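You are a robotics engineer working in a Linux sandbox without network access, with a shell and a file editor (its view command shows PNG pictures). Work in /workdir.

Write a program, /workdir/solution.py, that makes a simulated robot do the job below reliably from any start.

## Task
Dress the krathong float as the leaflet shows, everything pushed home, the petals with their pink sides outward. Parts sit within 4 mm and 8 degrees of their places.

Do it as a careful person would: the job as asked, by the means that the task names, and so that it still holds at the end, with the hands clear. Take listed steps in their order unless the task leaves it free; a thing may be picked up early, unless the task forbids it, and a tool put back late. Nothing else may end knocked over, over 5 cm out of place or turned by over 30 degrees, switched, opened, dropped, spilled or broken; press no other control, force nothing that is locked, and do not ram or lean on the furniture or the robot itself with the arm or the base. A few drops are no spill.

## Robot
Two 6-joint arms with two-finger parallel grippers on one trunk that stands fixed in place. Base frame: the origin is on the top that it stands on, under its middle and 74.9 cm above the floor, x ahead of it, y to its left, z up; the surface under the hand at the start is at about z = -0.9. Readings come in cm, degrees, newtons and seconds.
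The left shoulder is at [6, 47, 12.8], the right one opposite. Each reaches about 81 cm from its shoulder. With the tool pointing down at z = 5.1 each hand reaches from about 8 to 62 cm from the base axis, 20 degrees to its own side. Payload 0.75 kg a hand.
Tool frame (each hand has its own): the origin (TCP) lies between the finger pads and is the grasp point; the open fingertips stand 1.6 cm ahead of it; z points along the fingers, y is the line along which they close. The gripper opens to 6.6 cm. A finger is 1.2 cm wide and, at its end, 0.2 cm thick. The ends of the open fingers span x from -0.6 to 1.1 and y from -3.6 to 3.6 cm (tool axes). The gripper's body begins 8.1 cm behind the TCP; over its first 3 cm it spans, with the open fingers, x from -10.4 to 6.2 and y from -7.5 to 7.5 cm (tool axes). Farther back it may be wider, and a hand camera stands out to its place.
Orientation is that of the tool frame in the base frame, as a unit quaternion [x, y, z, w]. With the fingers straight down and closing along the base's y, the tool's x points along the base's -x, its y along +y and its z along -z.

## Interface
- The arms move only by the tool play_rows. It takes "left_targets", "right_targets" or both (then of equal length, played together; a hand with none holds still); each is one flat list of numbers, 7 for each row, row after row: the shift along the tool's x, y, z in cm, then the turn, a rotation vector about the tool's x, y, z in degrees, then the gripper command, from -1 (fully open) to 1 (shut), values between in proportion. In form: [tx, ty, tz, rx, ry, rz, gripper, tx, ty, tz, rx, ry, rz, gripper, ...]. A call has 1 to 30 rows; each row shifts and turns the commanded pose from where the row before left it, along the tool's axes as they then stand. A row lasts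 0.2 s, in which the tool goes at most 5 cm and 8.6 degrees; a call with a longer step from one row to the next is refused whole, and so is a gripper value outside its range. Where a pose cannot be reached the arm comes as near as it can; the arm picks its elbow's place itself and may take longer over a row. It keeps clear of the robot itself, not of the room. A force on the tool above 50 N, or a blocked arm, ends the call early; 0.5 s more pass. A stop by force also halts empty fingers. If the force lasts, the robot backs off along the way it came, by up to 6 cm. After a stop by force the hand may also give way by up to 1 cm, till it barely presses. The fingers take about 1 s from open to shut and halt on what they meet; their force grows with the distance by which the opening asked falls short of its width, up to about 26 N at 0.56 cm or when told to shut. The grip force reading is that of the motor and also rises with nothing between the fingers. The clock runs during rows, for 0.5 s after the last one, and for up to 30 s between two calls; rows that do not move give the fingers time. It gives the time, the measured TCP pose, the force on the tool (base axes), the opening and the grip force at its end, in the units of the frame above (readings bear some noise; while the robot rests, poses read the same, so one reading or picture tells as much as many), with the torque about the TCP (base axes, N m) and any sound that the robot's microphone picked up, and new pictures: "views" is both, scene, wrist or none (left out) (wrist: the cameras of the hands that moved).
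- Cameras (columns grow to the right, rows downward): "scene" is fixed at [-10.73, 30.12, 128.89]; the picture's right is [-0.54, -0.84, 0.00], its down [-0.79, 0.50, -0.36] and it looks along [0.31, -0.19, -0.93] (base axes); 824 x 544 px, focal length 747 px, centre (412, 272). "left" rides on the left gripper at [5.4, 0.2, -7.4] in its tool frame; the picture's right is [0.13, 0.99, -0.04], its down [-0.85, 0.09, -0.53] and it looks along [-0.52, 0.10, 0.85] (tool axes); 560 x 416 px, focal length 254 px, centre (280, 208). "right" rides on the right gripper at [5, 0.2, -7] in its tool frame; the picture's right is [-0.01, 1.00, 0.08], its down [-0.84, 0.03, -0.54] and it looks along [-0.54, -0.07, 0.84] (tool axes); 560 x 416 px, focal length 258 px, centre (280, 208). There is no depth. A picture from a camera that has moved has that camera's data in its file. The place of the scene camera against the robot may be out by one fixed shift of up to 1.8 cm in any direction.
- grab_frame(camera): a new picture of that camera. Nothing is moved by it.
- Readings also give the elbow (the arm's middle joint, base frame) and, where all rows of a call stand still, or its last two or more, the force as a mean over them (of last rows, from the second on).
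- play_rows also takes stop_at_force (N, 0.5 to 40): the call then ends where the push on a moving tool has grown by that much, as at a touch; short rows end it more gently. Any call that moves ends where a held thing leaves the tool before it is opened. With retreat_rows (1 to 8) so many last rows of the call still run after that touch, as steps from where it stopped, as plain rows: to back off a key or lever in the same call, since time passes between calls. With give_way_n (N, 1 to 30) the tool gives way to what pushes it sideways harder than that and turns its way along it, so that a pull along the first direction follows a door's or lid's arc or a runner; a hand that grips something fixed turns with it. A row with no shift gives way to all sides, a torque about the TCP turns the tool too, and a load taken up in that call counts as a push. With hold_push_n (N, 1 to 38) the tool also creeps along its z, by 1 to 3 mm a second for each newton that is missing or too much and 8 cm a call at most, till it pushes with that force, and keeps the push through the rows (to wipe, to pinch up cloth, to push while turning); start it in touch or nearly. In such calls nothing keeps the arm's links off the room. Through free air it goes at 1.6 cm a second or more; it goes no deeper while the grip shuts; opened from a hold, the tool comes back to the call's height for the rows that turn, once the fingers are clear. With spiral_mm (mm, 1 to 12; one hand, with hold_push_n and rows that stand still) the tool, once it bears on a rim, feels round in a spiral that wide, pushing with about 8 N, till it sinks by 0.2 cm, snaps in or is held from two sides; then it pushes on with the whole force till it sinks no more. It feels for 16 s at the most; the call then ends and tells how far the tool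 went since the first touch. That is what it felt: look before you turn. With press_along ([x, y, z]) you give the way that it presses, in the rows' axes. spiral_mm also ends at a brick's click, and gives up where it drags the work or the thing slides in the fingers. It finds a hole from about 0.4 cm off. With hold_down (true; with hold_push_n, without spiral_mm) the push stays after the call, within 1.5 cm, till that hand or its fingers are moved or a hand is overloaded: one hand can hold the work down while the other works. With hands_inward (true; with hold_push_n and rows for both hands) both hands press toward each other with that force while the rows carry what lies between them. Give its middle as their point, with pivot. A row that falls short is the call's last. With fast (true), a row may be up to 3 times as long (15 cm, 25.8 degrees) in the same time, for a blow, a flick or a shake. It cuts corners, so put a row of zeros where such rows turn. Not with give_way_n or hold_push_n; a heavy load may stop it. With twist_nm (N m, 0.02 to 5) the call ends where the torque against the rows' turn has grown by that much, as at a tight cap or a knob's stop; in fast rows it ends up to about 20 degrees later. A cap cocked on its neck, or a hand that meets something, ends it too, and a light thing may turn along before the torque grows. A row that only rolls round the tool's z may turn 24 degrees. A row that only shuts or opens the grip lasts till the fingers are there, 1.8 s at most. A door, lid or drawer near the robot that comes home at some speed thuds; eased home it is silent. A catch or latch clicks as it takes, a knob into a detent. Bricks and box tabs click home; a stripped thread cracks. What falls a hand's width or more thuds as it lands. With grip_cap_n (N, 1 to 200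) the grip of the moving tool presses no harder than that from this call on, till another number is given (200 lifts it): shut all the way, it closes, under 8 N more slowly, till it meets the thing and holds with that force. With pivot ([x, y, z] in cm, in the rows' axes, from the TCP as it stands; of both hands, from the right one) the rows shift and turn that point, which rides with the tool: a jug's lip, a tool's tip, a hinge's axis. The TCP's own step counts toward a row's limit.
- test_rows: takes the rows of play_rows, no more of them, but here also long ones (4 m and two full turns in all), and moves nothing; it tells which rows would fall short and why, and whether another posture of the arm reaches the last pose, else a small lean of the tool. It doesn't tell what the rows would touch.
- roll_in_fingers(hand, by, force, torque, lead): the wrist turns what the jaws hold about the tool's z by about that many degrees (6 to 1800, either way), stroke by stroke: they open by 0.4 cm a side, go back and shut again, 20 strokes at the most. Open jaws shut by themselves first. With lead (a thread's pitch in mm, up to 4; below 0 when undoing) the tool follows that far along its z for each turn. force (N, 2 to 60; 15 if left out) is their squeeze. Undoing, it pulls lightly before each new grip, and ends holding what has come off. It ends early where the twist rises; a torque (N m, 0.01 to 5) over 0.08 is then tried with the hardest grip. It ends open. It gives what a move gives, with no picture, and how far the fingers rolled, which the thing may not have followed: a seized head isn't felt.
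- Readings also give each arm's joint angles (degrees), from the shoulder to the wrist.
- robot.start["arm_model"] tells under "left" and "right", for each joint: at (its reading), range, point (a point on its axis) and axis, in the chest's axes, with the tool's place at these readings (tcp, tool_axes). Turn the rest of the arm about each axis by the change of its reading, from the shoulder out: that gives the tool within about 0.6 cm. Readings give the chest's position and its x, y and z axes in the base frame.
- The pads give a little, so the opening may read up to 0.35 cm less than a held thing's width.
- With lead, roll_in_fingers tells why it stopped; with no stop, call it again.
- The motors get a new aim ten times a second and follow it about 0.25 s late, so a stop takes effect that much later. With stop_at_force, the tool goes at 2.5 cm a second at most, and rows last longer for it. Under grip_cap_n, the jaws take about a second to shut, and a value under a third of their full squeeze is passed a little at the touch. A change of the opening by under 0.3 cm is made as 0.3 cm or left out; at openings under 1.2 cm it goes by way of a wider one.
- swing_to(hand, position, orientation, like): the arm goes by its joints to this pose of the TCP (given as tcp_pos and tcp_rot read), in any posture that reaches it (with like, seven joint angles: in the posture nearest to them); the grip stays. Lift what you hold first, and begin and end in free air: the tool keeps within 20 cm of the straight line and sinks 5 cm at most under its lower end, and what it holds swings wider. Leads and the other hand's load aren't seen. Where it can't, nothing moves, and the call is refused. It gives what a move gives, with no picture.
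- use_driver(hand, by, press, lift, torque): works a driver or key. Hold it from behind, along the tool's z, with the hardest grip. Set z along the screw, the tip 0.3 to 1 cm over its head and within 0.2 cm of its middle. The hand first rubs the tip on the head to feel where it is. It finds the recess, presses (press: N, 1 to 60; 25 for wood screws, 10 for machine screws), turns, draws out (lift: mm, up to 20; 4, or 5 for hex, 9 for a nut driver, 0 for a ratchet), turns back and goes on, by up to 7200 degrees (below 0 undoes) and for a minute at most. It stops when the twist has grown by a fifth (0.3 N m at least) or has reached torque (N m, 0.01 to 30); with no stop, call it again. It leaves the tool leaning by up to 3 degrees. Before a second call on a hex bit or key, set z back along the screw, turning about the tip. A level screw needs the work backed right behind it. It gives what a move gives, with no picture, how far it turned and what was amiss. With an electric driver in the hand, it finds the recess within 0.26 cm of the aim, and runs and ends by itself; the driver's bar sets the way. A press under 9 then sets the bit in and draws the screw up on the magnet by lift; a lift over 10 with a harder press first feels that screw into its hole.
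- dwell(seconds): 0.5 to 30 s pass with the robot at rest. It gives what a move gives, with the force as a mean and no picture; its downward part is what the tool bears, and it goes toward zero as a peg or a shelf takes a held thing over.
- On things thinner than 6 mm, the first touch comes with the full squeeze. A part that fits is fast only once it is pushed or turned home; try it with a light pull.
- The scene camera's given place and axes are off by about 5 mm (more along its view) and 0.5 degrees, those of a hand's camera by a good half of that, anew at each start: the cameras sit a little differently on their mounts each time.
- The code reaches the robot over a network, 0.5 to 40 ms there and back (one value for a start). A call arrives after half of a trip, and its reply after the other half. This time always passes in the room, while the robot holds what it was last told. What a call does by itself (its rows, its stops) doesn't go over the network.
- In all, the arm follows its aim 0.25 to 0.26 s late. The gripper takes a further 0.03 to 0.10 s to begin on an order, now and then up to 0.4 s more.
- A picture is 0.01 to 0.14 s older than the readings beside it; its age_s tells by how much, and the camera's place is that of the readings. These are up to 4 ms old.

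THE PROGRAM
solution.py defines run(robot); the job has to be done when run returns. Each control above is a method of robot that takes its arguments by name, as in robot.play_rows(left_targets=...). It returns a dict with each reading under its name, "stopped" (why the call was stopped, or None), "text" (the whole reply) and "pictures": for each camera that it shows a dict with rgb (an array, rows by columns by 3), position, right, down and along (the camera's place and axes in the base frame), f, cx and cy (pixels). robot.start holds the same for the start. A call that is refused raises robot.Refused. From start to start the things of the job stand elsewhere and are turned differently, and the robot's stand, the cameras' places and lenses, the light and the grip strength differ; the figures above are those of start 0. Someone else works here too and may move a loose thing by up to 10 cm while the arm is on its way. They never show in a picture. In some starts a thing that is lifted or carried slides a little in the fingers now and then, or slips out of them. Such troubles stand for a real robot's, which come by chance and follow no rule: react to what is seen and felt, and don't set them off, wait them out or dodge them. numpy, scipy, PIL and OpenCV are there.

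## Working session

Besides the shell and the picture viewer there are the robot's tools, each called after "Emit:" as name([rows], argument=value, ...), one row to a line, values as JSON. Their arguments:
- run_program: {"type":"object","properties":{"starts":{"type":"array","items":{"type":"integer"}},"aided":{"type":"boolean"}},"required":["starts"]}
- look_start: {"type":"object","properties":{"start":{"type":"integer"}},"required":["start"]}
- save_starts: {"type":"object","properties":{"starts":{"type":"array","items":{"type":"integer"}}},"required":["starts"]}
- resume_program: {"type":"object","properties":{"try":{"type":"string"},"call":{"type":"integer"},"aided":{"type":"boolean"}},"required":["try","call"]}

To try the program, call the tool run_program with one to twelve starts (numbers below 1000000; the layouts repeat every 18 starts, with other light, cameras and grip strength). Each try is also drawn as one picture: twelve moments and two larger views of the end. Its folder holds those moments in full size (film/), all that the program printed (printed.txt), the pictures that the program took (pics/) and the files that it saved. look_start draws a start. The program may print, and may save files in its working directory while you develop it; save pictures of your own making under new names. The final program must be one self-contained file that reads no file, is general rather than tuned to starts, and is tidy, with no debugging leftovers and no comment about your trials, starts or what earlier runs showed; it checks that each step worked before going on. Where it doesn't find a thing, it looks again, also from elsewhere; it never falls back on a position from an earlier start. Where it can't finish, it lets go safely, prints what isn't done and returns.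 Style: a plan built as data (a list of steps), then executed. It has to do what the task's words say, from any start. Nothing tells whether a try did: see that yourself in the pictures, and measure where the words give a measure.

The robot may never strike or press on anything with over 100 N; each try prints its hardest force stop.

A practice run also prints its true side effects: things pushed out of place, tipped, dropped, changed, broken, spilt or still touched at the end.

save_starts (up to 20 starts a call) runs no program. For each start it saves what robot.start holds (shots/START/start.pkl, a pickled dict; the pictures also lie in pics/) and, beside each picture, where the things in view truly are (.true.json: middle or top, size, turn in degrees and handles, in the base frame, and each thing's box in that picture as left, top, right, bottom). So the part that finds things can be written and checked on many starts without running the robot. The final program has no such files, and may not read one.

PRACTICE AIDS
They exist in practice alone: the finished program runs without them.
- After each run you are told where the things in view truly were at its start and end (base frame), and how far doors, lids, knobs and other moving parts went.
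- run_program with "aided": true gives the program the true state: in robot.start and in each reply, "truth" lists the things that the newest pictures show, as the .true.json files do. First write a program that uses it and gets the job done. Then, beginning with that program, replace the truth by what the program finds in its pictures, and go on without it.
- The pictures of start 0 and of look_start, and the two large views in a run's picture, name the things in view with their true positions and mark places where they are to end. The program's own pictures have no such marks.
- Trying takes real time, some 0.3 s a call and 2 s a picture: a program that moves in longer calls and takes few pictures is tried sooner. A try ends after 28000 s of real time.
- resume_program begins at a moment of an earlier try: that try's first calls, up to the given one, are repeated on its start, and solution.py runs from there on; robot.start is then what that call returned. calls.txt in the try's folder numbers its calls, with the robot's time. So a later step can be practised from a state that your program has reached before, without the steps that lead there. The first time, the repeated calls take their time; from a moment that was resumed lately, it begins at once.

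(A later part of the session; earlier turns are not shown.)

```bash
cd /workdir && cat src/10_base.py src/15_shapes.py src/25_outline.py
```

```text
"""Dress a krathong float: marigolds, petals, candle and incense, in the leaflet's order.

Lengths are in cm and angles in radians unless a name says otherwise.
"""
import copy
import heapq
import itertools
from dataclasses import dataclass
from functools import lru_cache

import cv2
import numpy as np
from scipy.optimize import least_squares
from scipy.spatial import ConvexHull
from scipy.spatial.distance import cdist
from scipy.spatial.transform import Rotation

HANDS = ("left", "right")
OTHER = {"left": "right", "right": "left"}
JOINTS = [0, 1, 3, 4, 5, 6]
DEG = np.pi / 180
UP = np.array([0.0, 0.0, 1.0])
WRIST = np.array([0.0, 0.0, -20.0])  # in the tool frame
PAD = np.array([0.25, 0.0, 0.7])  # the middle of the pads, in the tool frame


class Trouble(Exception):
    """A step did not work out."""


# ---------------------------------------------------------------- poses

def rot(v):
    """Rotation matrix of a rotation vector."""
    return cv2.Rodrigues(np.asarray(v, float))[0]


def rotvec(R):
    return cv2.Rodrigues(R)[0].ravel()


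def pose(p=(0, 0, 0), R=None):
    T = np.eye(4)
    T[:3, 3] = p
    if R is not None:
        T[:3, :3] = R
    return T


def flat_pose(x, y, z, yaw):
    return pose((x, y, z), rot(UP * yaw))


def inv(T):
    return pose(-T[:3, :3].T @ T[:3, 3], T[:3, :3].T)


def apply(T, points):
    return np.asarray(points, float) @ T[:3, :3].T + T[:3, 3]


def raised(T, height):
    return pose(UP * height) @ T


def backed(T, way):
    return T @ pose(-UP * way)


def bearing(v):
    return np.arctan2(v[1], v[0])


def yaw_of(T):
    return bearing(T[:, 0])


def wrap(angle):
    return (angle + np.pi) % (2 * np.pi) - np.pi


def unit(v):
    return v / np.linalg.norm(v, axis=-1, keepdims=True)


def between(A, B, t):
    turn = rot(t * rotvec(A[:3, :3].T @ B[:3, :3]))
    return pose(A[:3, 3] + t * (B[:3, 3] - A[:3, 3]), A[:3, :3] @ turn)


def gap(A, B):
    """Distance and angle between two poses."""
    return np.linalg.norm(A[:3, 3] - B[:3, 3]), np.linalg.norm(rotvec(A[:3, :3].T @ B[:3, :3]))


def tool_axes(heading, lean=0.0, roll=0.0):
    """Fingers down, swung by lean toward the heading, then rolled about themselves."""
    return rot(UP * heading) @ rot([0, -lean, 0]) @ np.diag([-1.0, 1.0, -1.0]) @ rot(UP * roll)


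def ring(radius, count):
    a = np.arange(count) * 2 * np.pi / count
    return radius * np.c_[np.cos(a), np.sin(a), 0 * a]


# ---------------------------------------------------------------- kinematics

def overhang(q):
    """How far the upper arm leans outward or back from its base, where no camera has looked."""
    return -30 * np.sin(q[1]) * max(np.sin(q[0]), 0.65)


class Chain:
    """One arm's joints, from the model that the robot gives."""

    def __init__(self, model, chest):
        self.at = np.array(model["at"])[JOINTS] * DEG
        self.limits = np.array(model["range"])[JOINTS] * DEG
        self.points = np.array(model["point"])[JOINTS] + chest
        self.axes = unit(np.array(model["axis"])[JOINTS])
        axes = Rotation.from_matrix(np.array(model["tool_axes"]).T).as_matrix()
        self.tool = pose(np.array(model["tcp"]) + chest, axes)
        self.shoulder = self.points[1]

    def bent(self, errors):
        """This chain with each joint's zero turned and its seat shifted and tilted, a row of seven for each."""
        chain, W = copy.deepcopy(self), np.eye(4)
        for i, (point, axis, error) in enumerate(zip(self.points, self.axes, errors)):
            W = W @ pose(point + error[1:4], rot(error[4:]) @ rot(axis * error[0])) @ pose(-point)
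            chain.points[i], chain.axes[i] = apply(W, point), W[:3, :3] @ axis
        chain.tool = W @ self.tool
        return chain

    def frames(self, q):
        """Tool pose, and a point and the axis of each joint."""
        R, t = np.eye(3), np.zeros(3)
        points, axes = np.empty((6, 3)), np.empty((6, 3))
        for i in range(6):
            points[i], axes[i] = R @ self.points[i] + t, R @ self.axes[i]
            R = R @ rot(self.axes[i] * (q[i] - self.at[i]))
            t = points[i] - R @ self.points[i]
        return pose(t, R) @ self.tool, points, axes

    def forward(self, q):
        return self.frames(q)[0]

    def jacobian(self, q, point=(0, 0, 0)):
        T, points, axes = self.frames(q)
        return T, np.vstack([np.cross(axes, apply(T, point) - points).T, axes.T])

    def heading(self, p):
        return bearing(p - self.shoulder)

    def seed(self, T):
        """Joint angles near the usual elbow-up posture for a tool pose."""
        q = np.array([0, 15, 85, 0, 65, 0]) * DEG
        turn = wrap(self.heading(apply(T, WRIST)) - self.heading(self.points[4]))
        q[0] = self.at[0] + turn * self.axes[0][2]
        S, _, axes = self.frames(q)
        D = S[:3, :3].T @ T[:3, :3]
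        q[5] = np.arctan2(D[1, 0] - D[0, 1], D[0, 0] + D[1, 1]) * np.sign(axes[5] @ S[:3, 2])
        return q

    def stretch(self, T):
        """How far the wrist is from the shoulder at a tool pose."""
        return np.linalg.norm(apply(T, WRIST) - self.shoulder)

    def allows(self, q, margin):
        """Whether the joints keep a margin from their limits, the wrist is bent and the elbow is tucked in."""
        room = np.minimum(q - self.limits[:, 0], self.limits[:, 1] - q) * [1, 1, 1, 1, 1, 2]
        return room.min() > margin and q[4] > 7 * DEG + margin and overhang(q) < 20 - 20 * margin

    def inverse(self, T, near=None, margin=10 * DEG):
        """Joint angles for a tool pose, or None where it is out of reach."""
        if self.stretch(T) > 60 - 6 * margin:
            return None
        q = self.seed(T) if near is None else np.array(near)
        for _ in range(25):
            S, J = self.jacobian(q)
            miss = np.r_[T[:3, 3] - S[:3, 3], 20 * rotvec(T[:3, :3] @ S[:3, :3].T)]
            if np.abs(miss).max() < 2e-3:
                q[5] = wrap(q[5]) if near is None else q[5]
                return q if self.allows(q, margin) else None
            J[3:] *= 20
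            step = np.linalg.solve(J.T @ J + 0.05 * np.eye(6), J.T @ miss)
            q += step * min(1.0, 0.5 / np.abs(step).max())
        return None

    def line(self, q, goal):
        """Joint angles along the straight way from a posture to a tool pose, or None where it can't be gone."""
        T = self.forward(q)
        length, angle = gap(T, goal)
        count = int(max(length / 2.0, angle / (6 * DEG))) + 1
        path = [q]
        for i in range(count):
            path.append(self.inverse(between(T, goal, (i + 1) / count), path[-1], 2.5 * DEG))
            if path[-1] is None or np.abs(path[-1] - path[-2]).max() > 30 * DEG:
                return None
        return path[1:]

# ---------------------------------------------------------------- shapes

# Each colour as the logs of red and of blue over green, overdrawn so that paler views still lean to it.
TINTS = {"green": (-1.3, -1.3), "orange": (1.5, -1.0), "yellow": (0.15, -2.0), "pink": (1.0, 0.6),
         "purple": (0.9, 1.3), "red": (1.5, 0.1), "tan": (0.45, -1.4)}


class Solid:
    """A convex piece of one colour."""

    def __init__(self, corners, tint=None):
        self.corners, self.tint = np.asarray(corners, float), tint
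        hull = ConvexHull(self.corners)
        self.faces = hull.equations
        self.planes = np.unique(self.faces.round(5), axis=0)
        self.sides = np.c_[np.repeat(np.arange(len(self.faces)), 3), hull.neighbors.ravel()]
        self.edges = self.corners[hull.simplices[:, [1, 2, 2, 0, 0, 1]].reshape(-1, 2)]
        self.middle = self.corners.mean(0)
        self.radius = np.linalg.norm(self.corners - self.middle, axis=1).max()

    def scaled(self, scale):
        return Solid(self.corners * scale, self.tint)

    def hit(self, eye, points):
        """Where the ray from the eye through each point enters the piece: 1 at the point, inf for nowhere."""
        rate = (points - eye) @ self.planes[:, :3].T + 1e-9
        t = -(self.planes[:, :3] @ eye + self.planes[:, 3]) / rate
        enter, leave = np.where(rate < 0, t, -np.inf).max(1), np.where(rate > 0, t, np.inf).min(1)
        return np.where((enter < leave) & (leave > 0), enter, np.inf)

    def outline(self, eye, spacing):
        """Points of the outline, so many radians apart, their outward normals and the piece's width there."""
        front = self.faces[:, :3] @ eye + self.faces[:, 3] > 0
        a, b = self.edges[front[self.sides[:, 0]] & ~front[self.sides[:, 1]]].transpose(1, 0, 2)
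        ends = np.r_[0, np.cumsum(np.linalg.norm(unit(a - eye) - unit(b - eye), axis=1))]
        at = np.interp(np.arange(spacing / 2, ends[-1], spacing), ends, np.arange(len(ends)))
        a, b = a[at.astype(int)], b[at.astype(int)]
        points = a + (at % 1)[:, None] * (b - a)
        normals = unit(np.cross(b - a, points - eye))
        normals *= np.sign(np.sum(normals * (points - self.middle), axis=1))[:, None]
        steps = np.array([0.1, 0.2, 0.3, 0.45, 0.7, 1.0])
        inside = points[:, None] - normals[:, None] * steps[:, None]
        covered = np.isfinite(self.hit(eye, inside.reshape(-1, 3))).reshape(-1, len(steps))
        return points, normals, (covered * steps).max(1, initial=0) + 0.05

    def skin(self, spacing):
        """Points along the edges."""
        a, b = self.edges.transpose(1, 0, 2)
        t = np.linspace(0, 1, int(4 * self.radius / spacing) + 2)[:, None, None]
        points = np.vstack([self.corners, (a + t * (b - a)).reshape(-1, 3)])
        return points[np.unique((points / spacing).round(), axis=0, return_index=True)[1]]


def turned(tint, *rings, count=12):
    """A round piece from (height, radius) pairs."""
    return Solid(np.vstack([ring(radius, count) + UP * height for height, radius in rings]), tint)


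def mirrored(tint, *corners):
    """A piece from the corners on its +y side."""
    return Solid([(x, side * y, z) for x, y, z in corners for side in (1, -1)], tint)


def box(xs, ys, zs):
    return Solid(list(itertools.product(xs, ys, zs)))


def distances(placed, points):
    """How far each point is at the least from the nearest of the (solid, pose) pairs; below 0 inside."""
    planes = np.vstack([solid.planes @ inv(T) for solid, T in placed]).astype(np.float32)
    firsts = np.cumsum([len(solid.planes) for solid, _ in placed[:-1]], dtype=int)
    heights = planes[:, :3] @ points.T.astype(np.float32) + planes[:, 3:]
    return np.min([block.max(0) for block in np.split(heights, firsts)], axis=0)


# The hand in its tool frame: a finger with its pad on y = 0, then rail, motor, two cameras and wrist.
FINGER = np.array([(x, y, z) for z, xs, ys in [(1.65, (-0.35, 0.85), (0, 0.35)), (-4.5, (-2.3, 2.5), (0.45, 2.6)),
                                                 (-7.0, (-2.5, 2.7), (0.45, 2.6))] for x in xs for y in ys])
FINGERS = {side: Solid(FINGER * [1, side, 1]) for side in (1, -1)}
HAND = [box((-3.6, 3.3), (-7.6, 7.6), (-10, -7)), box((-2.6, 2.6), (-2.6, 2.6), (-16, -10)),
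        box((4.2, 6.3), (-0.8, 1.4), (-9.2, -7)), box((-11.6, -3.5), (-2.4, 2.4), (-13.4, -9.5)),
        turned(None, (-15, 3.5), (-19, 5), (-24, 4), count=8)]
HAND_SKIN = np.vstack([solid.skin(3.0) for solid in HAND] + [solid.corners for solid in HAND])
# The trunk, the arms' bases, and the unseen room outside them.
SURROUND = [Solid(np.vstack([ring(5.5, 10) + (3, 0, -2), ring(5.5, 10) + (3, 0, 5), ring(4, 10) + (-10, 0, 45)])),
            *[Solid(np.vstack([ring(8, 10) + (6, 47 * side, z) for z in (-2, 16)])) for side in (1, -1)],
            *[box((-90, 90), (66 * side, 99 * side), (-9, 90)) for side in (1, -1)]]


def finger_solids(tool, width):
    return [(finger, tool @ pose((0, side * width / 2, 0))) for side, finger in FINGERS.items()]


def hand_corners(tool, width):
    return np.vstack([apply(tool, HAND_SKIN)] + [apply(T, solid.corners) for solid, T in finger_solids(tool, width)])


def room_to_points(tool, width, points):
    """The room between the hand and each point; all but the fingers count with a margin."""
    rooms = np.full(len(points), 5.0)
    near = np.linalg.norm(points - apply(tool, (-2, 0, -7)), axis=1) < 16
    rooms[near] = np.minimum(distances(finger_solids(tool, width), points[near]),
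                             distances([(solid, tool) for solid in HAND], points[near]) - 0.5)
    return rooms


def room_to_walls(tool, width, walls):
    rooms = distances(walls, hand_corners(tool, width))
    return min(rooms[:len(HAND_SKIN)].min() - 0.7, rooms.min())


# ---------------------------------------------------------------- the kit

# The kit's shapes at full size; its true size is measured on the float.
FLOAT_RADIUS, FLOAT_HEIGHT, RACK_HEIGHT, DEPTH = 10.0, 4.0, 2.6, 2.03
HOLES = np.vstack([np.zeros((1, 3)), ring(8.6, 8), ring(5.2, 5), ring(2.3, 3)])
HOLE_KINDS = ["candle"] + ["petal"] * 8 + ["marigold"] * 5 + ["incense"] * 3
HOLE_AREAS = np.array([1.14] + [0.43] * 8 + [0.13] * 5 + [0.06] * 3)
ORDER = ("marigold", "petal", "candle", "incense")

# A part's frame starts at its tip, with z along it and x toward a petal's pink side.
PETAL_FOLD = [(-0.4, 2.17, 6.26), (-0.19, 2.17, 6.26), (0.45, 0, 6.26)]
SHAPES = {
    "marigold": [turned("orange", *[(3.8 + 1.5 * np.sin(a), 1.78 * np.cos(a)) for a in np.linspace(-1.3, 1.3, 6)]),
                 turned("green", (2.0, 0.33), (2.75, 0.6), count=8),
                 turned("tan", (0, 0.03), (0.42, 0.18), (2.1, 0.18), count=8)],
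    "petal": [mirrored("green", (-0.4, 1.9, 2), (-0.19, 1.9, 2), (0.45, 0.6, 2), (-0.4, 2.75, 4.15),
                       (-0.19, 2.75, 4.15), (0.46, 1.2, 3.8), *PETAL_FOLD),
              mirrored("green", *PETAL_FOLD, (1.03, 0.1, 9.7), (1.27, 0.1, 9.7)),
              mirrored("pink", *[(x, y, z) for x in (0.47, 0.5) for y, z in [(0.47, 2), (0.85, 3.57), (0, 5.2)]]),
              mirrored("tan", *[(x, 0.54, z) for x in (-0.17, 0.17) for z in (0, 2.05)])],
    "candle": [turned("yellow", (0, 0.52), (0.18, 0.63), (9.3, 0.63), (9.95, 0.15))],
    "incense": [turned("purple", (5.23, 0.21), (17.05, 0.21), count=8),
                turned("red", (0, 0.03), (0.35, 0.125), (5.23, 0.125), count=8)],
}
# Thickness between the pads, grip force in N, and the heights at which the colour is looked for.
TRAITS = {"marigold": (3.2, 10, (3.8,)), "petal": (0.9, 22, (5.8, 6.6, 7.4)),
          "candle": (1.2, 20, (3, 4.5, 6, 7.5, 9)), "incense": (0.45, 20, (6, 7.5, 9, 10.5, 12, 14, 16))}
# Where the pads go (x and z), the tilt of the faces there, and the fingers' leans with their drawbacks.
GRIPS = {"marigold": [(0, 3.85, 0, {25: 0, 35: 0.1, 45: 0.5})],
         "petal": [(0.05, 4.6, 0, {35: 0, 45: 0.3}),
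                   (0.33, 7.2, 20, {-8: 1.0, 0: 0.7, 8: 0.5, 16: 0.4, 25: 0.4, 35: 0.4, 45: 0.6})],
         "candle": [(0, 7.8, 0, {20: 0.1, 30: 0, 40: 0.3})],
         "incense": [(0, 11.5, 0, {15: 0.2, 20: 0.1, 25: 0, 32: 0.2}), (0, 14, 0, {12: 0.7, 20: 0.6, 30: 0.6})]}


class Kind:
    """One kind of part at the kit's true size."""

    def __init__(self, name, scale):
        self.name, self.round = name, name != "petal"
        self.holes = [i for i, kind in enumerate(HOLE_KINDS) if kind == name]
        self.solids = [solid.scaled(scale) for solid in SHAPES[name]]
        self.skin = np.vstack([solid.skin(0.8) for solid in self.solids])
        self.length = max(solid.corners[:, 2].max() for solid in self.solids) + 0.4
        self.skin = np.vstack([self.skin, [*self.skin[self.skin[:, 2].argmax(), :2], self.length]])
        thickness, self.force, heights = TRAITS[name]
        self.thickness, self.core = thickness * scale, np.array(heights) * scale
        self.opening = self.thickness + 1.2
        if name == "marigold":
            self.skin[:, :2] *= 0.92  # its fringe gives way
        self.grips = [(pose((x * scale, 0, z * scale), rot([0, tilt * DEG, 0]) @ tool_axes(side * 90 * DEG, lean * DEG))
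                       @ pose(-PAD), drawback)
                      for x, z, tilt, leans in GRIPS[name] for lean, drawback in leans.items()
                      for side in ((0,) if self.round else (1, -1))]

# ---------------------------------------------------------------- outlines

class Outline:
    """The outline of a thing at a pose, as far as one picture would show it."""

    def __init__(self, shot, solids, T, floor=-np.inf, blinds=(), spacing=2.5):
        eye = apply(inv(T), shot.eye)
        pieces = []
        for solid in solids:
            points, normals, widths = solid.outline(eye, spacing / shot.f)
            free = apply(T, points)[:, 2] > floor
            for other in solids:
                if other is not solid and other.tint == solid.tint:
                    free &= np.isinf(other.hit(eye, points + 0.04 * normals))
                elif other is not solid:
                    free &= other.hit(eye, points - 0.02 * normals) > 0.999
            pieces.append((points[free], normals[free], widths[free], np.full(free.sum(), solid.tint)))
        columns = [np.concatenate(column) for column in zip(*pieces)]
        seen = shot.sees(apply(T, columns[0]), blinds)
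        self.shot, self.count = shot, int(seen.sum())
        self.points, normals, widths, self.tints = [column[seen] for column in columns]
        outward = (shot.project(apply(T, self.points + 0.01 * normals)) - shot.project(apply(T, self.points))) * 100
        zoom = np.linalg.norm(outward, axis=1)
        self.normals, self.halves = unit(outward), zoom * widths / 2
        self.weights = spacing * 12 / zoom * np.where(self.points[:, 2] < 2.1, 3, 1) * (1 + np.abs(normals[:, 2]))

    def match(self, poses, reach=2.0):
        """For each pose and each point, from -1 to 1, how clearly the picture has the thing's edge there."""
        local = inv(self.shot.camera) @ poses
        points = (self.points @ local[:, :3, :3].transpose(0, 2, 1) + local[:, None, :3, 3]).astype(np.float32)
        pixels = points[..., :2] / np.maximum(points[..., 2:], 0.5) * self.shot.f + self.shot.centre
        inward, outward = np.minimum(reach, self.halves)[:, None] * self.normals, reach * self.normals
        contrast = np.empty(pixels.shape[:2], np.float32)
        for tint in set(self.tints):
            own = self.tints == tint
            at = pixels[:, own]
            contrast[:, own] = self.shot.sample(tint, at - inward[own]) - self.shot.sample(tint, at + outward[own])
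        contrast /= np.abs(contrast) + 0.12
        span = reach - 1.2
        pixels += np.maximum(span + 0.4 - self.halves, 0)[:, None] * self.normals
        a, b = (self.shot.sample(None, pixels + side * self.normals) for side in (-span, span))
        edge = np.abs(np.sqrt(a) - np.sqrt(b)) @ np.ones(3, np.float32)
        return 0.15 * contrast + (0.5 + 0.35 * contrast) * edge / (edge + np.where(self.tints == "tan", 1.2, 3))


def fit_pose(views, solids, T, spread, about=None, floor=-np.inf, blinds=(), runs=1):
    """The pose near T whose outline best fits the views, each a shot with the frame that T counts from.

    spread tells how far the pose may be off along and round the axes of the pose about.
    Also gives each view's outline match, point by point.
    """
    about = T if about is None else about
    rng = np.random.default_rng(0)

    def moved(x):
        steps = np.tile(np.eye(4), (len(x), 1, 1))
        steps[:, :3, 3] = x[:, :3] * spread[:3]
        steps[:, :3, :3] = Rotation.from_rotvec(x[:, 3:] * spread[3:]).as_matrix()
        return about @ steps @ (inv(about) @ T)

    def outlines(x, spacing):
        at = moved(x[None])[0]
        return [(Outline(shot, solids, frame @ at, floor, blinds, spacing), frame) for shot, frame in views]

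    def climb(best):
        cloud = np.eye(6)
        for reach, spacing, counts in [(4.0, 6, (900, 300, 300)), (2.8, 4, (300, 200)), (2.0, 2.5, (200,) * 7)]:
            shown = [(outline, frame) for outline, frame in outlines(best, spacing) if outline.count]
            for count in counts:
                x = np.vstack([best, best + rng.standard_normal((count, 6)) @ np.linalg.cholesky(cloud).T])
                poses = moved(x)
                cost = 0.5 * np.sum(x ** 2, axis=1)
                for outline, frame in shown:
                    cost -= outline.match(frame @ poses, reach) @ outline.weights
                elite = x[np.argsort(cost)[:24]]
                before, best = best, elite[:8].mean(0)
                cloud = np.cov(elite.T) * 1.2 + 0.3 * np.outer(best - before, best - before) + 1e-6 * np.eye(6)
            cloud *= 2
        return cost.min(), best

    best = min((climb(np.zeros(6)) for _ in range(runs)), key=lambda run: run[0])[1]
    found = moved(best[None])
    return found[0], [outline.match(frame @ found)[0] if outline.count else np.zeros(0)
                      for outline, frame in outlines(best, 2.5)]
```

```bash
cd /workdir && cat src/30_float.py src/40_room.py
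```

```text
# ---------------------------------------------------------------- the float's holes

# How far each joint's zero, seat and tilt, then the camera's seat, tilt and focal length may be off.
ERROR_SPREAD = np.concatenate([[zero * DEG] + [0.08] * 3 + [0.15 * DEG] * 3 for zero in (2.5, 0.6, 0.4, 4, 3, 4)]
                              + [[0.25] * 3 + [0.3 * DEG] * 3 + [0.004]])


def disc(size):
    return cv2.getStructuringElement(cv2.MORPH_ELLIPSE, (size, size))


def dark_spots(rgb):
    """Column, row and area of each dark spot on a pale green ground, be it lit or shaded."""
    rgb, spots = rgb.astype(np.float32), []
    r, g, b = cv2.split(cv2.GaussianBlur(rgb, (0, 0), 1))
    pale = (g > 35) & (0.55 * g < r) & (r < 1.15 * g) & (b < 1.08 * g)
    for size, level in [(37, 0.55), (37, 0.3), (11, 0.6)]:
        dark = rgb[:, :, 1] < level * cv2.morphologyEx(g, cv2.MORPH_CLOSE, np.ones((size, size)))
        _, labels, stats, middles = cv2.connectedComponentsWithStats(dark.astype(np.uint8))
        for i, (x, y, w, h, area) in enumerate(stats):
            window = np.s_[y - 5:y + h + 5, x - 5:x + w + 5]
            if not 2 <= area <= 1200 or pale[window].shape != (h + 10, w + 10) or pale[window].mean() < 0.4:
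                continue
            ink = spot_ink(rgb[window], pale[window], (labels[window] == i).astype(np.uint8))
            if ink.sum() > 1 and all(np.hypot(*(middles[i] - spot[:2])) > 2 + spot[2] ** 0.5 for spot in spots):
                rows, columns = np.mgrid[window]
                spots.append([(ink * columns).sum() / ink.sum(), (ink * rows).sum() / ink.sum(), ink.sum()])
    return np.array(spots).reshape(-1, 3)


def spot_ink(patch, pale, core):
    """How dark each pixel of a spot is against the ground next to it; nothing where that isn't of one colour."""
    inner = cv2.dilate(core, disc(5)) > 0
    around = (cv2.dilate(core, disc(9)) > 0) & ~inner
    (r, g, _), ink = patch[around].T, np.zeros(core.shape)
    if pale[around].mean() > 0.7 and g.std() < (0.35 if np.log((r + 10) / (g + 10)).std() < 0.07 else 0.13) * g.mean():
        weights = cdist(np.argwhere(inner), np.argwhere(around)) ** -4
        ink[inner] = np.clip((0.85 - patch[inner][:, 1] * weights.sum(1) / (weights @ g)) / 0.7, 0, 1)
    return ink


def spots_on_level(shot, z):
    """The dark spots' pixels, their places on a level as complex numbers, and the holes they may be."""
    spots = dark_spots(shot.rgb)
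    places = shot.on_level(spots[:, :2], z)
    depth = (places - shot.eye) @ shot.camera[:3, 2]
    areas = spots[:, 2] * np.abs(depth) ** 3 / (shot.f ** 2 * abs(shot.eye[2] - z))
    return spots[:, :2], places[:, 0] + 1j * places[:, 1], np.abs(np.log(areas[:, None] / HOLE_AREAS) + 0.15) < 0.7


def match_holes(shot, z, scale, slack):
    """Find the float's pattern of holes anywhere in a picture: their pixels and numbers."""
    pixels, places, may_be = spots_on_level(shot, z)
    pattern = (HOLES[:, 0] + 1j * HOLES[:, 1]) * scale
    spot, hole = np.nonzero(may_be)
    a, b = np.triu_indices(len(spot), 1)
    seen, known = places[spot[a]] - places[spot[b]], pattern[hole[a]] - pattern[hole[b]]
    fits = (np.abs(known) > 2) & (np.abs(np.abs(seen) - np.abs(known)) < slack * (0.6 + 0.15 * np.abs(known)))
    if not fits.any():
        return pixels[:0], hole[:0]
    turn = seen[fits] / known[fits]
    shift = places[spot[a[fits]]] - turn * pattern[hole[a[fits]]]
    misses = np.abs(turn[:, None] * pattern[hole] + shift[:, None] - places[spot])
    miss = misses[np.clip(1 - (misses / slack) ** 2, 0, 1).sum(1).argmax()]
    order = [i for i in np.argsort(miss) if miss[i] < slack]
    keep = [order[i] for i in np.unique(hole[order], return_index=True)[1]]
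    return pixels[spot[keep]], hole[keep]


def fit_flat(model, seen):
    """The level pose that carries model points onto seen ones."""
    m, s = model[:, 0] + 1j * model[:, 1], seen[:, 0] + 1j * seen[:, 1]
    yaw = np.angle(np.sum((s - s.mean()) * np.conj(m - m.mean())))
    shift = s.mean() - np.exp(1j * yaw) * m.mean()
    return flat_pose(shift.real, shift.imag, seen[0, 2], yaw)


def calibrate(arms, sightings, top, scale):
    """Fit the arms' errors and the float's pose and size to all sightings of its holes.

    Also gives how many pixels each sighting is left off by.
    """
    def misses(x):
        for arm, errors in zip(arms, x[5:].reshape(2, -1) * ERROR_SPREAD):
            if not np.array_equal(errors, arm.errors):
                arm.assume(errors)
                for shot, _, _ in sightings:
                    if shot.arm is arm:
                        shot.place()
        places = apply(flat_pose(*x[:4]), HOLES * x[4])
        return [(shot.project(places[holes]) - pixels).ravel() for shot, pixels, holes in sightings]

    def costs(x, noise):
        off = np.concatenate(misses(x)) / noise
        return np.r_[x[5:], (x[4] - 0.96) / 0.05, off / (1 + (off / 2) ** 2) ** 0.3]

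    x = np.r_[top[:3, 3], yaw_of(top), scale, np.concatenate([arm.errors / ERROR_SPREAD for arm in arms])]
    first = np.median(np.abs(np.concatenate(misses(x))))
    for noise in ([10, 0.25] if first > 3 else [0.25]):
        x = least_squares(costs, x, args=(noise,), max_nfev=8, ftol=1e-3).x
    return flat_pose(*x[:4]), x[4], np.array([np.median(np.abs(off)) for off in misses(x)])


def register(shot, room):
    """The float's pose as one picture has it, and the empty holes that were found near where they are expected."""
    pattern = HOLES * room.scale
    pixels, places, may_be = spots_on_level(shot, room.top[2, 3])
    may_be[:, list(room.seated())] = False
    away = np.where(may_be, np.abs(places[:, None] - apply(room.top, pattern) @ [1, 1j, 0]), np.inf)
    spots, holes = np.nonzero((away < 1.0) & (away == away.min(0, initial=np.inf)))
    spread = np.array([0.25, 0.25, 0.06, 0.15 * DEG, 0.15 * DEG, 0.7 * DEG])

    def top(x):
        return room.top @ pose(x[:3] * spread[:3], rot(x[3:] * spread[3:]))

    def misses(x):
        return shot.project(apply(top(x), pattern[holes])) - pixels[spots]

    while len(holes):
        x = least_squares(lambda x: np.r_[x, misses(x).ravel() / 0.25], np.zeros(6)).x
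        off = np.linalg.norm(misses(x), axis=1)
        if off.max() < 1.2:
            trace("register", holes, x * spread * [10, 10, 10, 57, 57, 57], off.max())  #D
            return top(x), holes
        spots, holes = np.delete(spots, off.argmax()), np.delete(holes, off.argmax())
    return room.top, holes

# ---------------------------------------------------------------- what is where

def side_of(point):
    return "left" if point[1] > 0 else "right"


@dataclass(eq=False)
class Part:
    kind: Kind
    pose: np.ndarray
    hole: int = None  # the float's hole in which it sits

    @property
    def skin(self):
        return apply(self.pose, self.kind.skin)

    @property
    def side(self):
        return side_of(self.pose[:3, 3])


class Room:
    """The float, the parts and whatever else the hands have to keep clear of."""

    def __init__(self, top, scale):
        self.top, self.scale, self.depth = top, scale, DEPTH * scale
        self.table = top[2, 3] - FLOAT_HEIGHT * scale
        self.rack_top = self.table + RACK_HEIGHT * scale
        self.kinds = {name: Kind(name, scale) for name in ORDER}
        self.float = turned("green", (-FLOAT_HEIGHT, FLOAT_RADIUS), (0, FLOAT_RADIUS), count=32).scaled(scale)
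        self.fixtures = {"table": box((-200, 200), (-200, 200), (-50, self.table))}
        self.parts = []
        x, y = top[:2, 3]  # beside and beyond the float, the room counts as filled till it has been seen
        self.fixtures.update(left=box((0, 90), (y + 14, 90), (-5, 15)), right=box((0, 90), (-90, y - 14), (-5, 15)),
                             ahead=Solid([(x + way, y + side, z) for way, z in [(10, -1), (24, 28), (40, 28), (40, -1)]
                                          for side in (-15, 15)]))

    def correct(self, top, scale):
        """Take a better measure of the float, and shift what was measured along with it."""
        shift = pose(top[:3, 3] - self.top[:3, 3])
        for part in self.parts:
            part.pose = shift @ part.pose
        self.fixtures = {name: Solid(apply(shift, solid.corners)) for name, solid in self.fixtures.items()}
        self.top, self.scale = top, scale
        self.table, self.rack_top = self.table + shift[2, 3], self.rack_top + shift[2, 3]

    def mouth(self, hole):
        """A part's pose with its tip on a hole and its x outward."""
        return self.top @ flat_pose(*HOLES[hole] * self.scale, bearing(HOLES[hole]))

    def seat(self, hole):
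        return raised(self.mouth(hole), -self.depth)

    def seated(self):
        return {part.hole: part for part in self.parts if part.hole is not None}

    def lacks(self, kind):
        """How many parts of a kind the float still needs."""
        return len(set(kind.holes) - set(self.seated()))

    def move_float(self, top):
        for part in self.seated().values():
            part.pose = top @ inv(self.top) @ part.pose
        self.top = top

    def move_rack(self, part, T):
        """Take a new pose of a part in a rack, and shift its neighbours along with it."""
        shift = pose((T - part.pose)[:3, 3] * [1, 1, 0])
        for other in [other for other in self.parts if other.hole is None and other.side == part.side]:
            other.pose = shift @ other.pose
        part.pose = T

    def floor(self, part):
        """The height of what a part stands in."""
        return self.rack_top if part.hole is None else self.top[2, 3]

    def blinds(self, but=None):
        return [(solid, part.pose) for part in self.parts if part is not but for solid in part.kind.solids[:2]]

    def dressed(self):
        """The float with the main pieces of what sits on it, in its own frame."""
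        return [self.float] + [Solid(apply(inv(self.top) @ part.pose, solid.corners), solid.tint)
                               for part in self.seated().values() for solid in part.kind.solids
                               if solid.tint == part.kind.solids[0].tint]

    def screens(self):
        """What may hide the bench."""
        return [(self.fixtures["ahead"], np.eye(4))] + [(solid, self.top) for solid in self.dressed()]

    def walls(self):
        return [(solid, np.eye(4)) for solid in [*SURROUND, *self.fixtures.values()]] + [(self.float, self.top)]


class Space:
    """Tells how much room one arm has in a posture, and finds it ways."""

    def __init__(self, room, arm, loaded=True):
        self.arm, self.chain, self.walls, self.loaded = arm, arm.chain, room.walls(), loaded and arm.kind
        self.points = np.vstack([[0, 0, -100]] + [part.skin for part in room.parts])
        self.partner = self.body(arm.partner, arm.partner.q)

    @staticmethod
    def body(arm, q):
        """The tool's pose, points on the hand and points along the forearm."""
        T, joints, _ = arm.chain.frames(q)
        return T, hand_corners(T, arm.width), np.linspace(joints[2], joints[4], 6)

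    def room_to_things(self, q):
        arm = self.arm
        T, _, forearm = self.body(arm, q)
        rooms = [room_to_points(T, arm.width, self.points).min(), room_to_walls(T, arm.width, self.walls),
                 distances(self.walls, forearm).min() - 4, cdist(forearm, self.points).min() - 4]
        if self.loaded:
            held = apply(T @ arm.hold, arm.kind.skin)
            rooms += [distances(self.walls, held).min(), cdist(held, self.points).min()]
        return min(rooms)

    def room_to_partner(self, q):
        return room_between(self.body(self.arm, q), self.partner)

    def room_at(self, q):
        return min(self.room_to_things(q), self.room_to_partner(q))

    def clear(self, path, need):
        return all(self.room_at(path[i]) > need for i in sorted(range(len(path)), key=lambda i: i % 4))

    def sweep(self, a, b):
        """Postures from one to the other, all joints turning evenly."""
        count = int(np.abs((b - a) * [1, 1, 1, 0.6, 0.6, 0.35]).max() / (2 * DEG)) + 1
        return list(np.linspace(a, b, count + 1)[1:])

    def ways_up(self, q, need):
        """Straight ways from a posture up into free air, shortest first."""
        T, here = self.chain.forward(q), self.room_at(q)
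        ways = [[q]] if here > need else []
        inward = unit((self.chain.shoulder - T[:3, 3]) * [1, 1, 0])
        for direction in (UP, unit(UP + 0.7 * inward), -T[:3, 2]):
            path = [q]
            for height in range(3, 22, 3):
                more = self.chain.line(path[-1], pose(direction * height) @ T)
                if more is None or not self.clear(more, min(0.6 * here, here, need) - 0.05):
                    break
                path = path + more
                if self.room_at(path[-1]) > need:
                    ways.append(path)
            if len(ways) > 3:
                break
        return ways

    def way(self, goal):
        """The legs of a clear way from where the arm stands to a posture, or None."""
        def length(postures):
            return np.linalg.norm(np.diff(postures, axis=0) * [1, 1, 1, 0.5, 0.5, 0.2], axis=1).sum()

        rng = np.random.default_rng(0)
        for need in (2.0, 1.0):
            pairs = sorted(itertools.product(self.ways_up(self.arm.q, need), self.ways_up(goal, need)),
                           key=lambda pair: length(pair[0] + pair[1][::-1]))
            choices = [(out, [], back) for out, back in pairs]
            detours = [(out, [(out[-1] + back[-1]) / 2 + rng.normal([0, -15, 0, 0, 0, 0], 14) * DEG], back)
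                       for out, back in itertools.islice(itertools.cycle(pairs), 150)]
            detours = [d for d in detours if self.chain.inverse(self.chain.forward(d[1][0]), d[1][0]) is not None]
            for out, via, back in choices + sorted(detours, key=lambda d: length(d[0] + d[1] + d[2][::-1])):
                stops = [out[-1], *via, back[-1]]
                across = [self.sweep(a, b) for a, b in zip(stops, stops[1:])]
                if all(self.clear(leg, need) for leg in across):
                    return [out[1:], *across, back[-2::-1]]
        return None


def room_between(body, other):
    (_, hand, forearm), (_, other_hand, other_forearm) = body, other
    return min(cdist(hand, other_hand).min() - 3, cdist(hand, other_forearm).min() - 6,
               cdist(forearm, other_hand).min() - 6, cdist(forearm, other_forearm).min() - 10)


def strain(chain, q):
    """How awkward a posture is."""
    stretch = chain.stretch(chain.forward(q))
    return ((max(stretch - 50, 0) / 8) ** 2 + (max(overhang(q) - 6, 0) / 6) ** 2
            + 0.15 * q[3] ** 2 + 0.03 * q[5] ** 2 + max(0.6 - q[4], q[4] - 1.7, 0))


def tightness(room):
    """The drawback of having so little room; inf where it isn't enough."""
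    return 0.25 / min(room, 2.5) if room > 0.1 else np.inf
```

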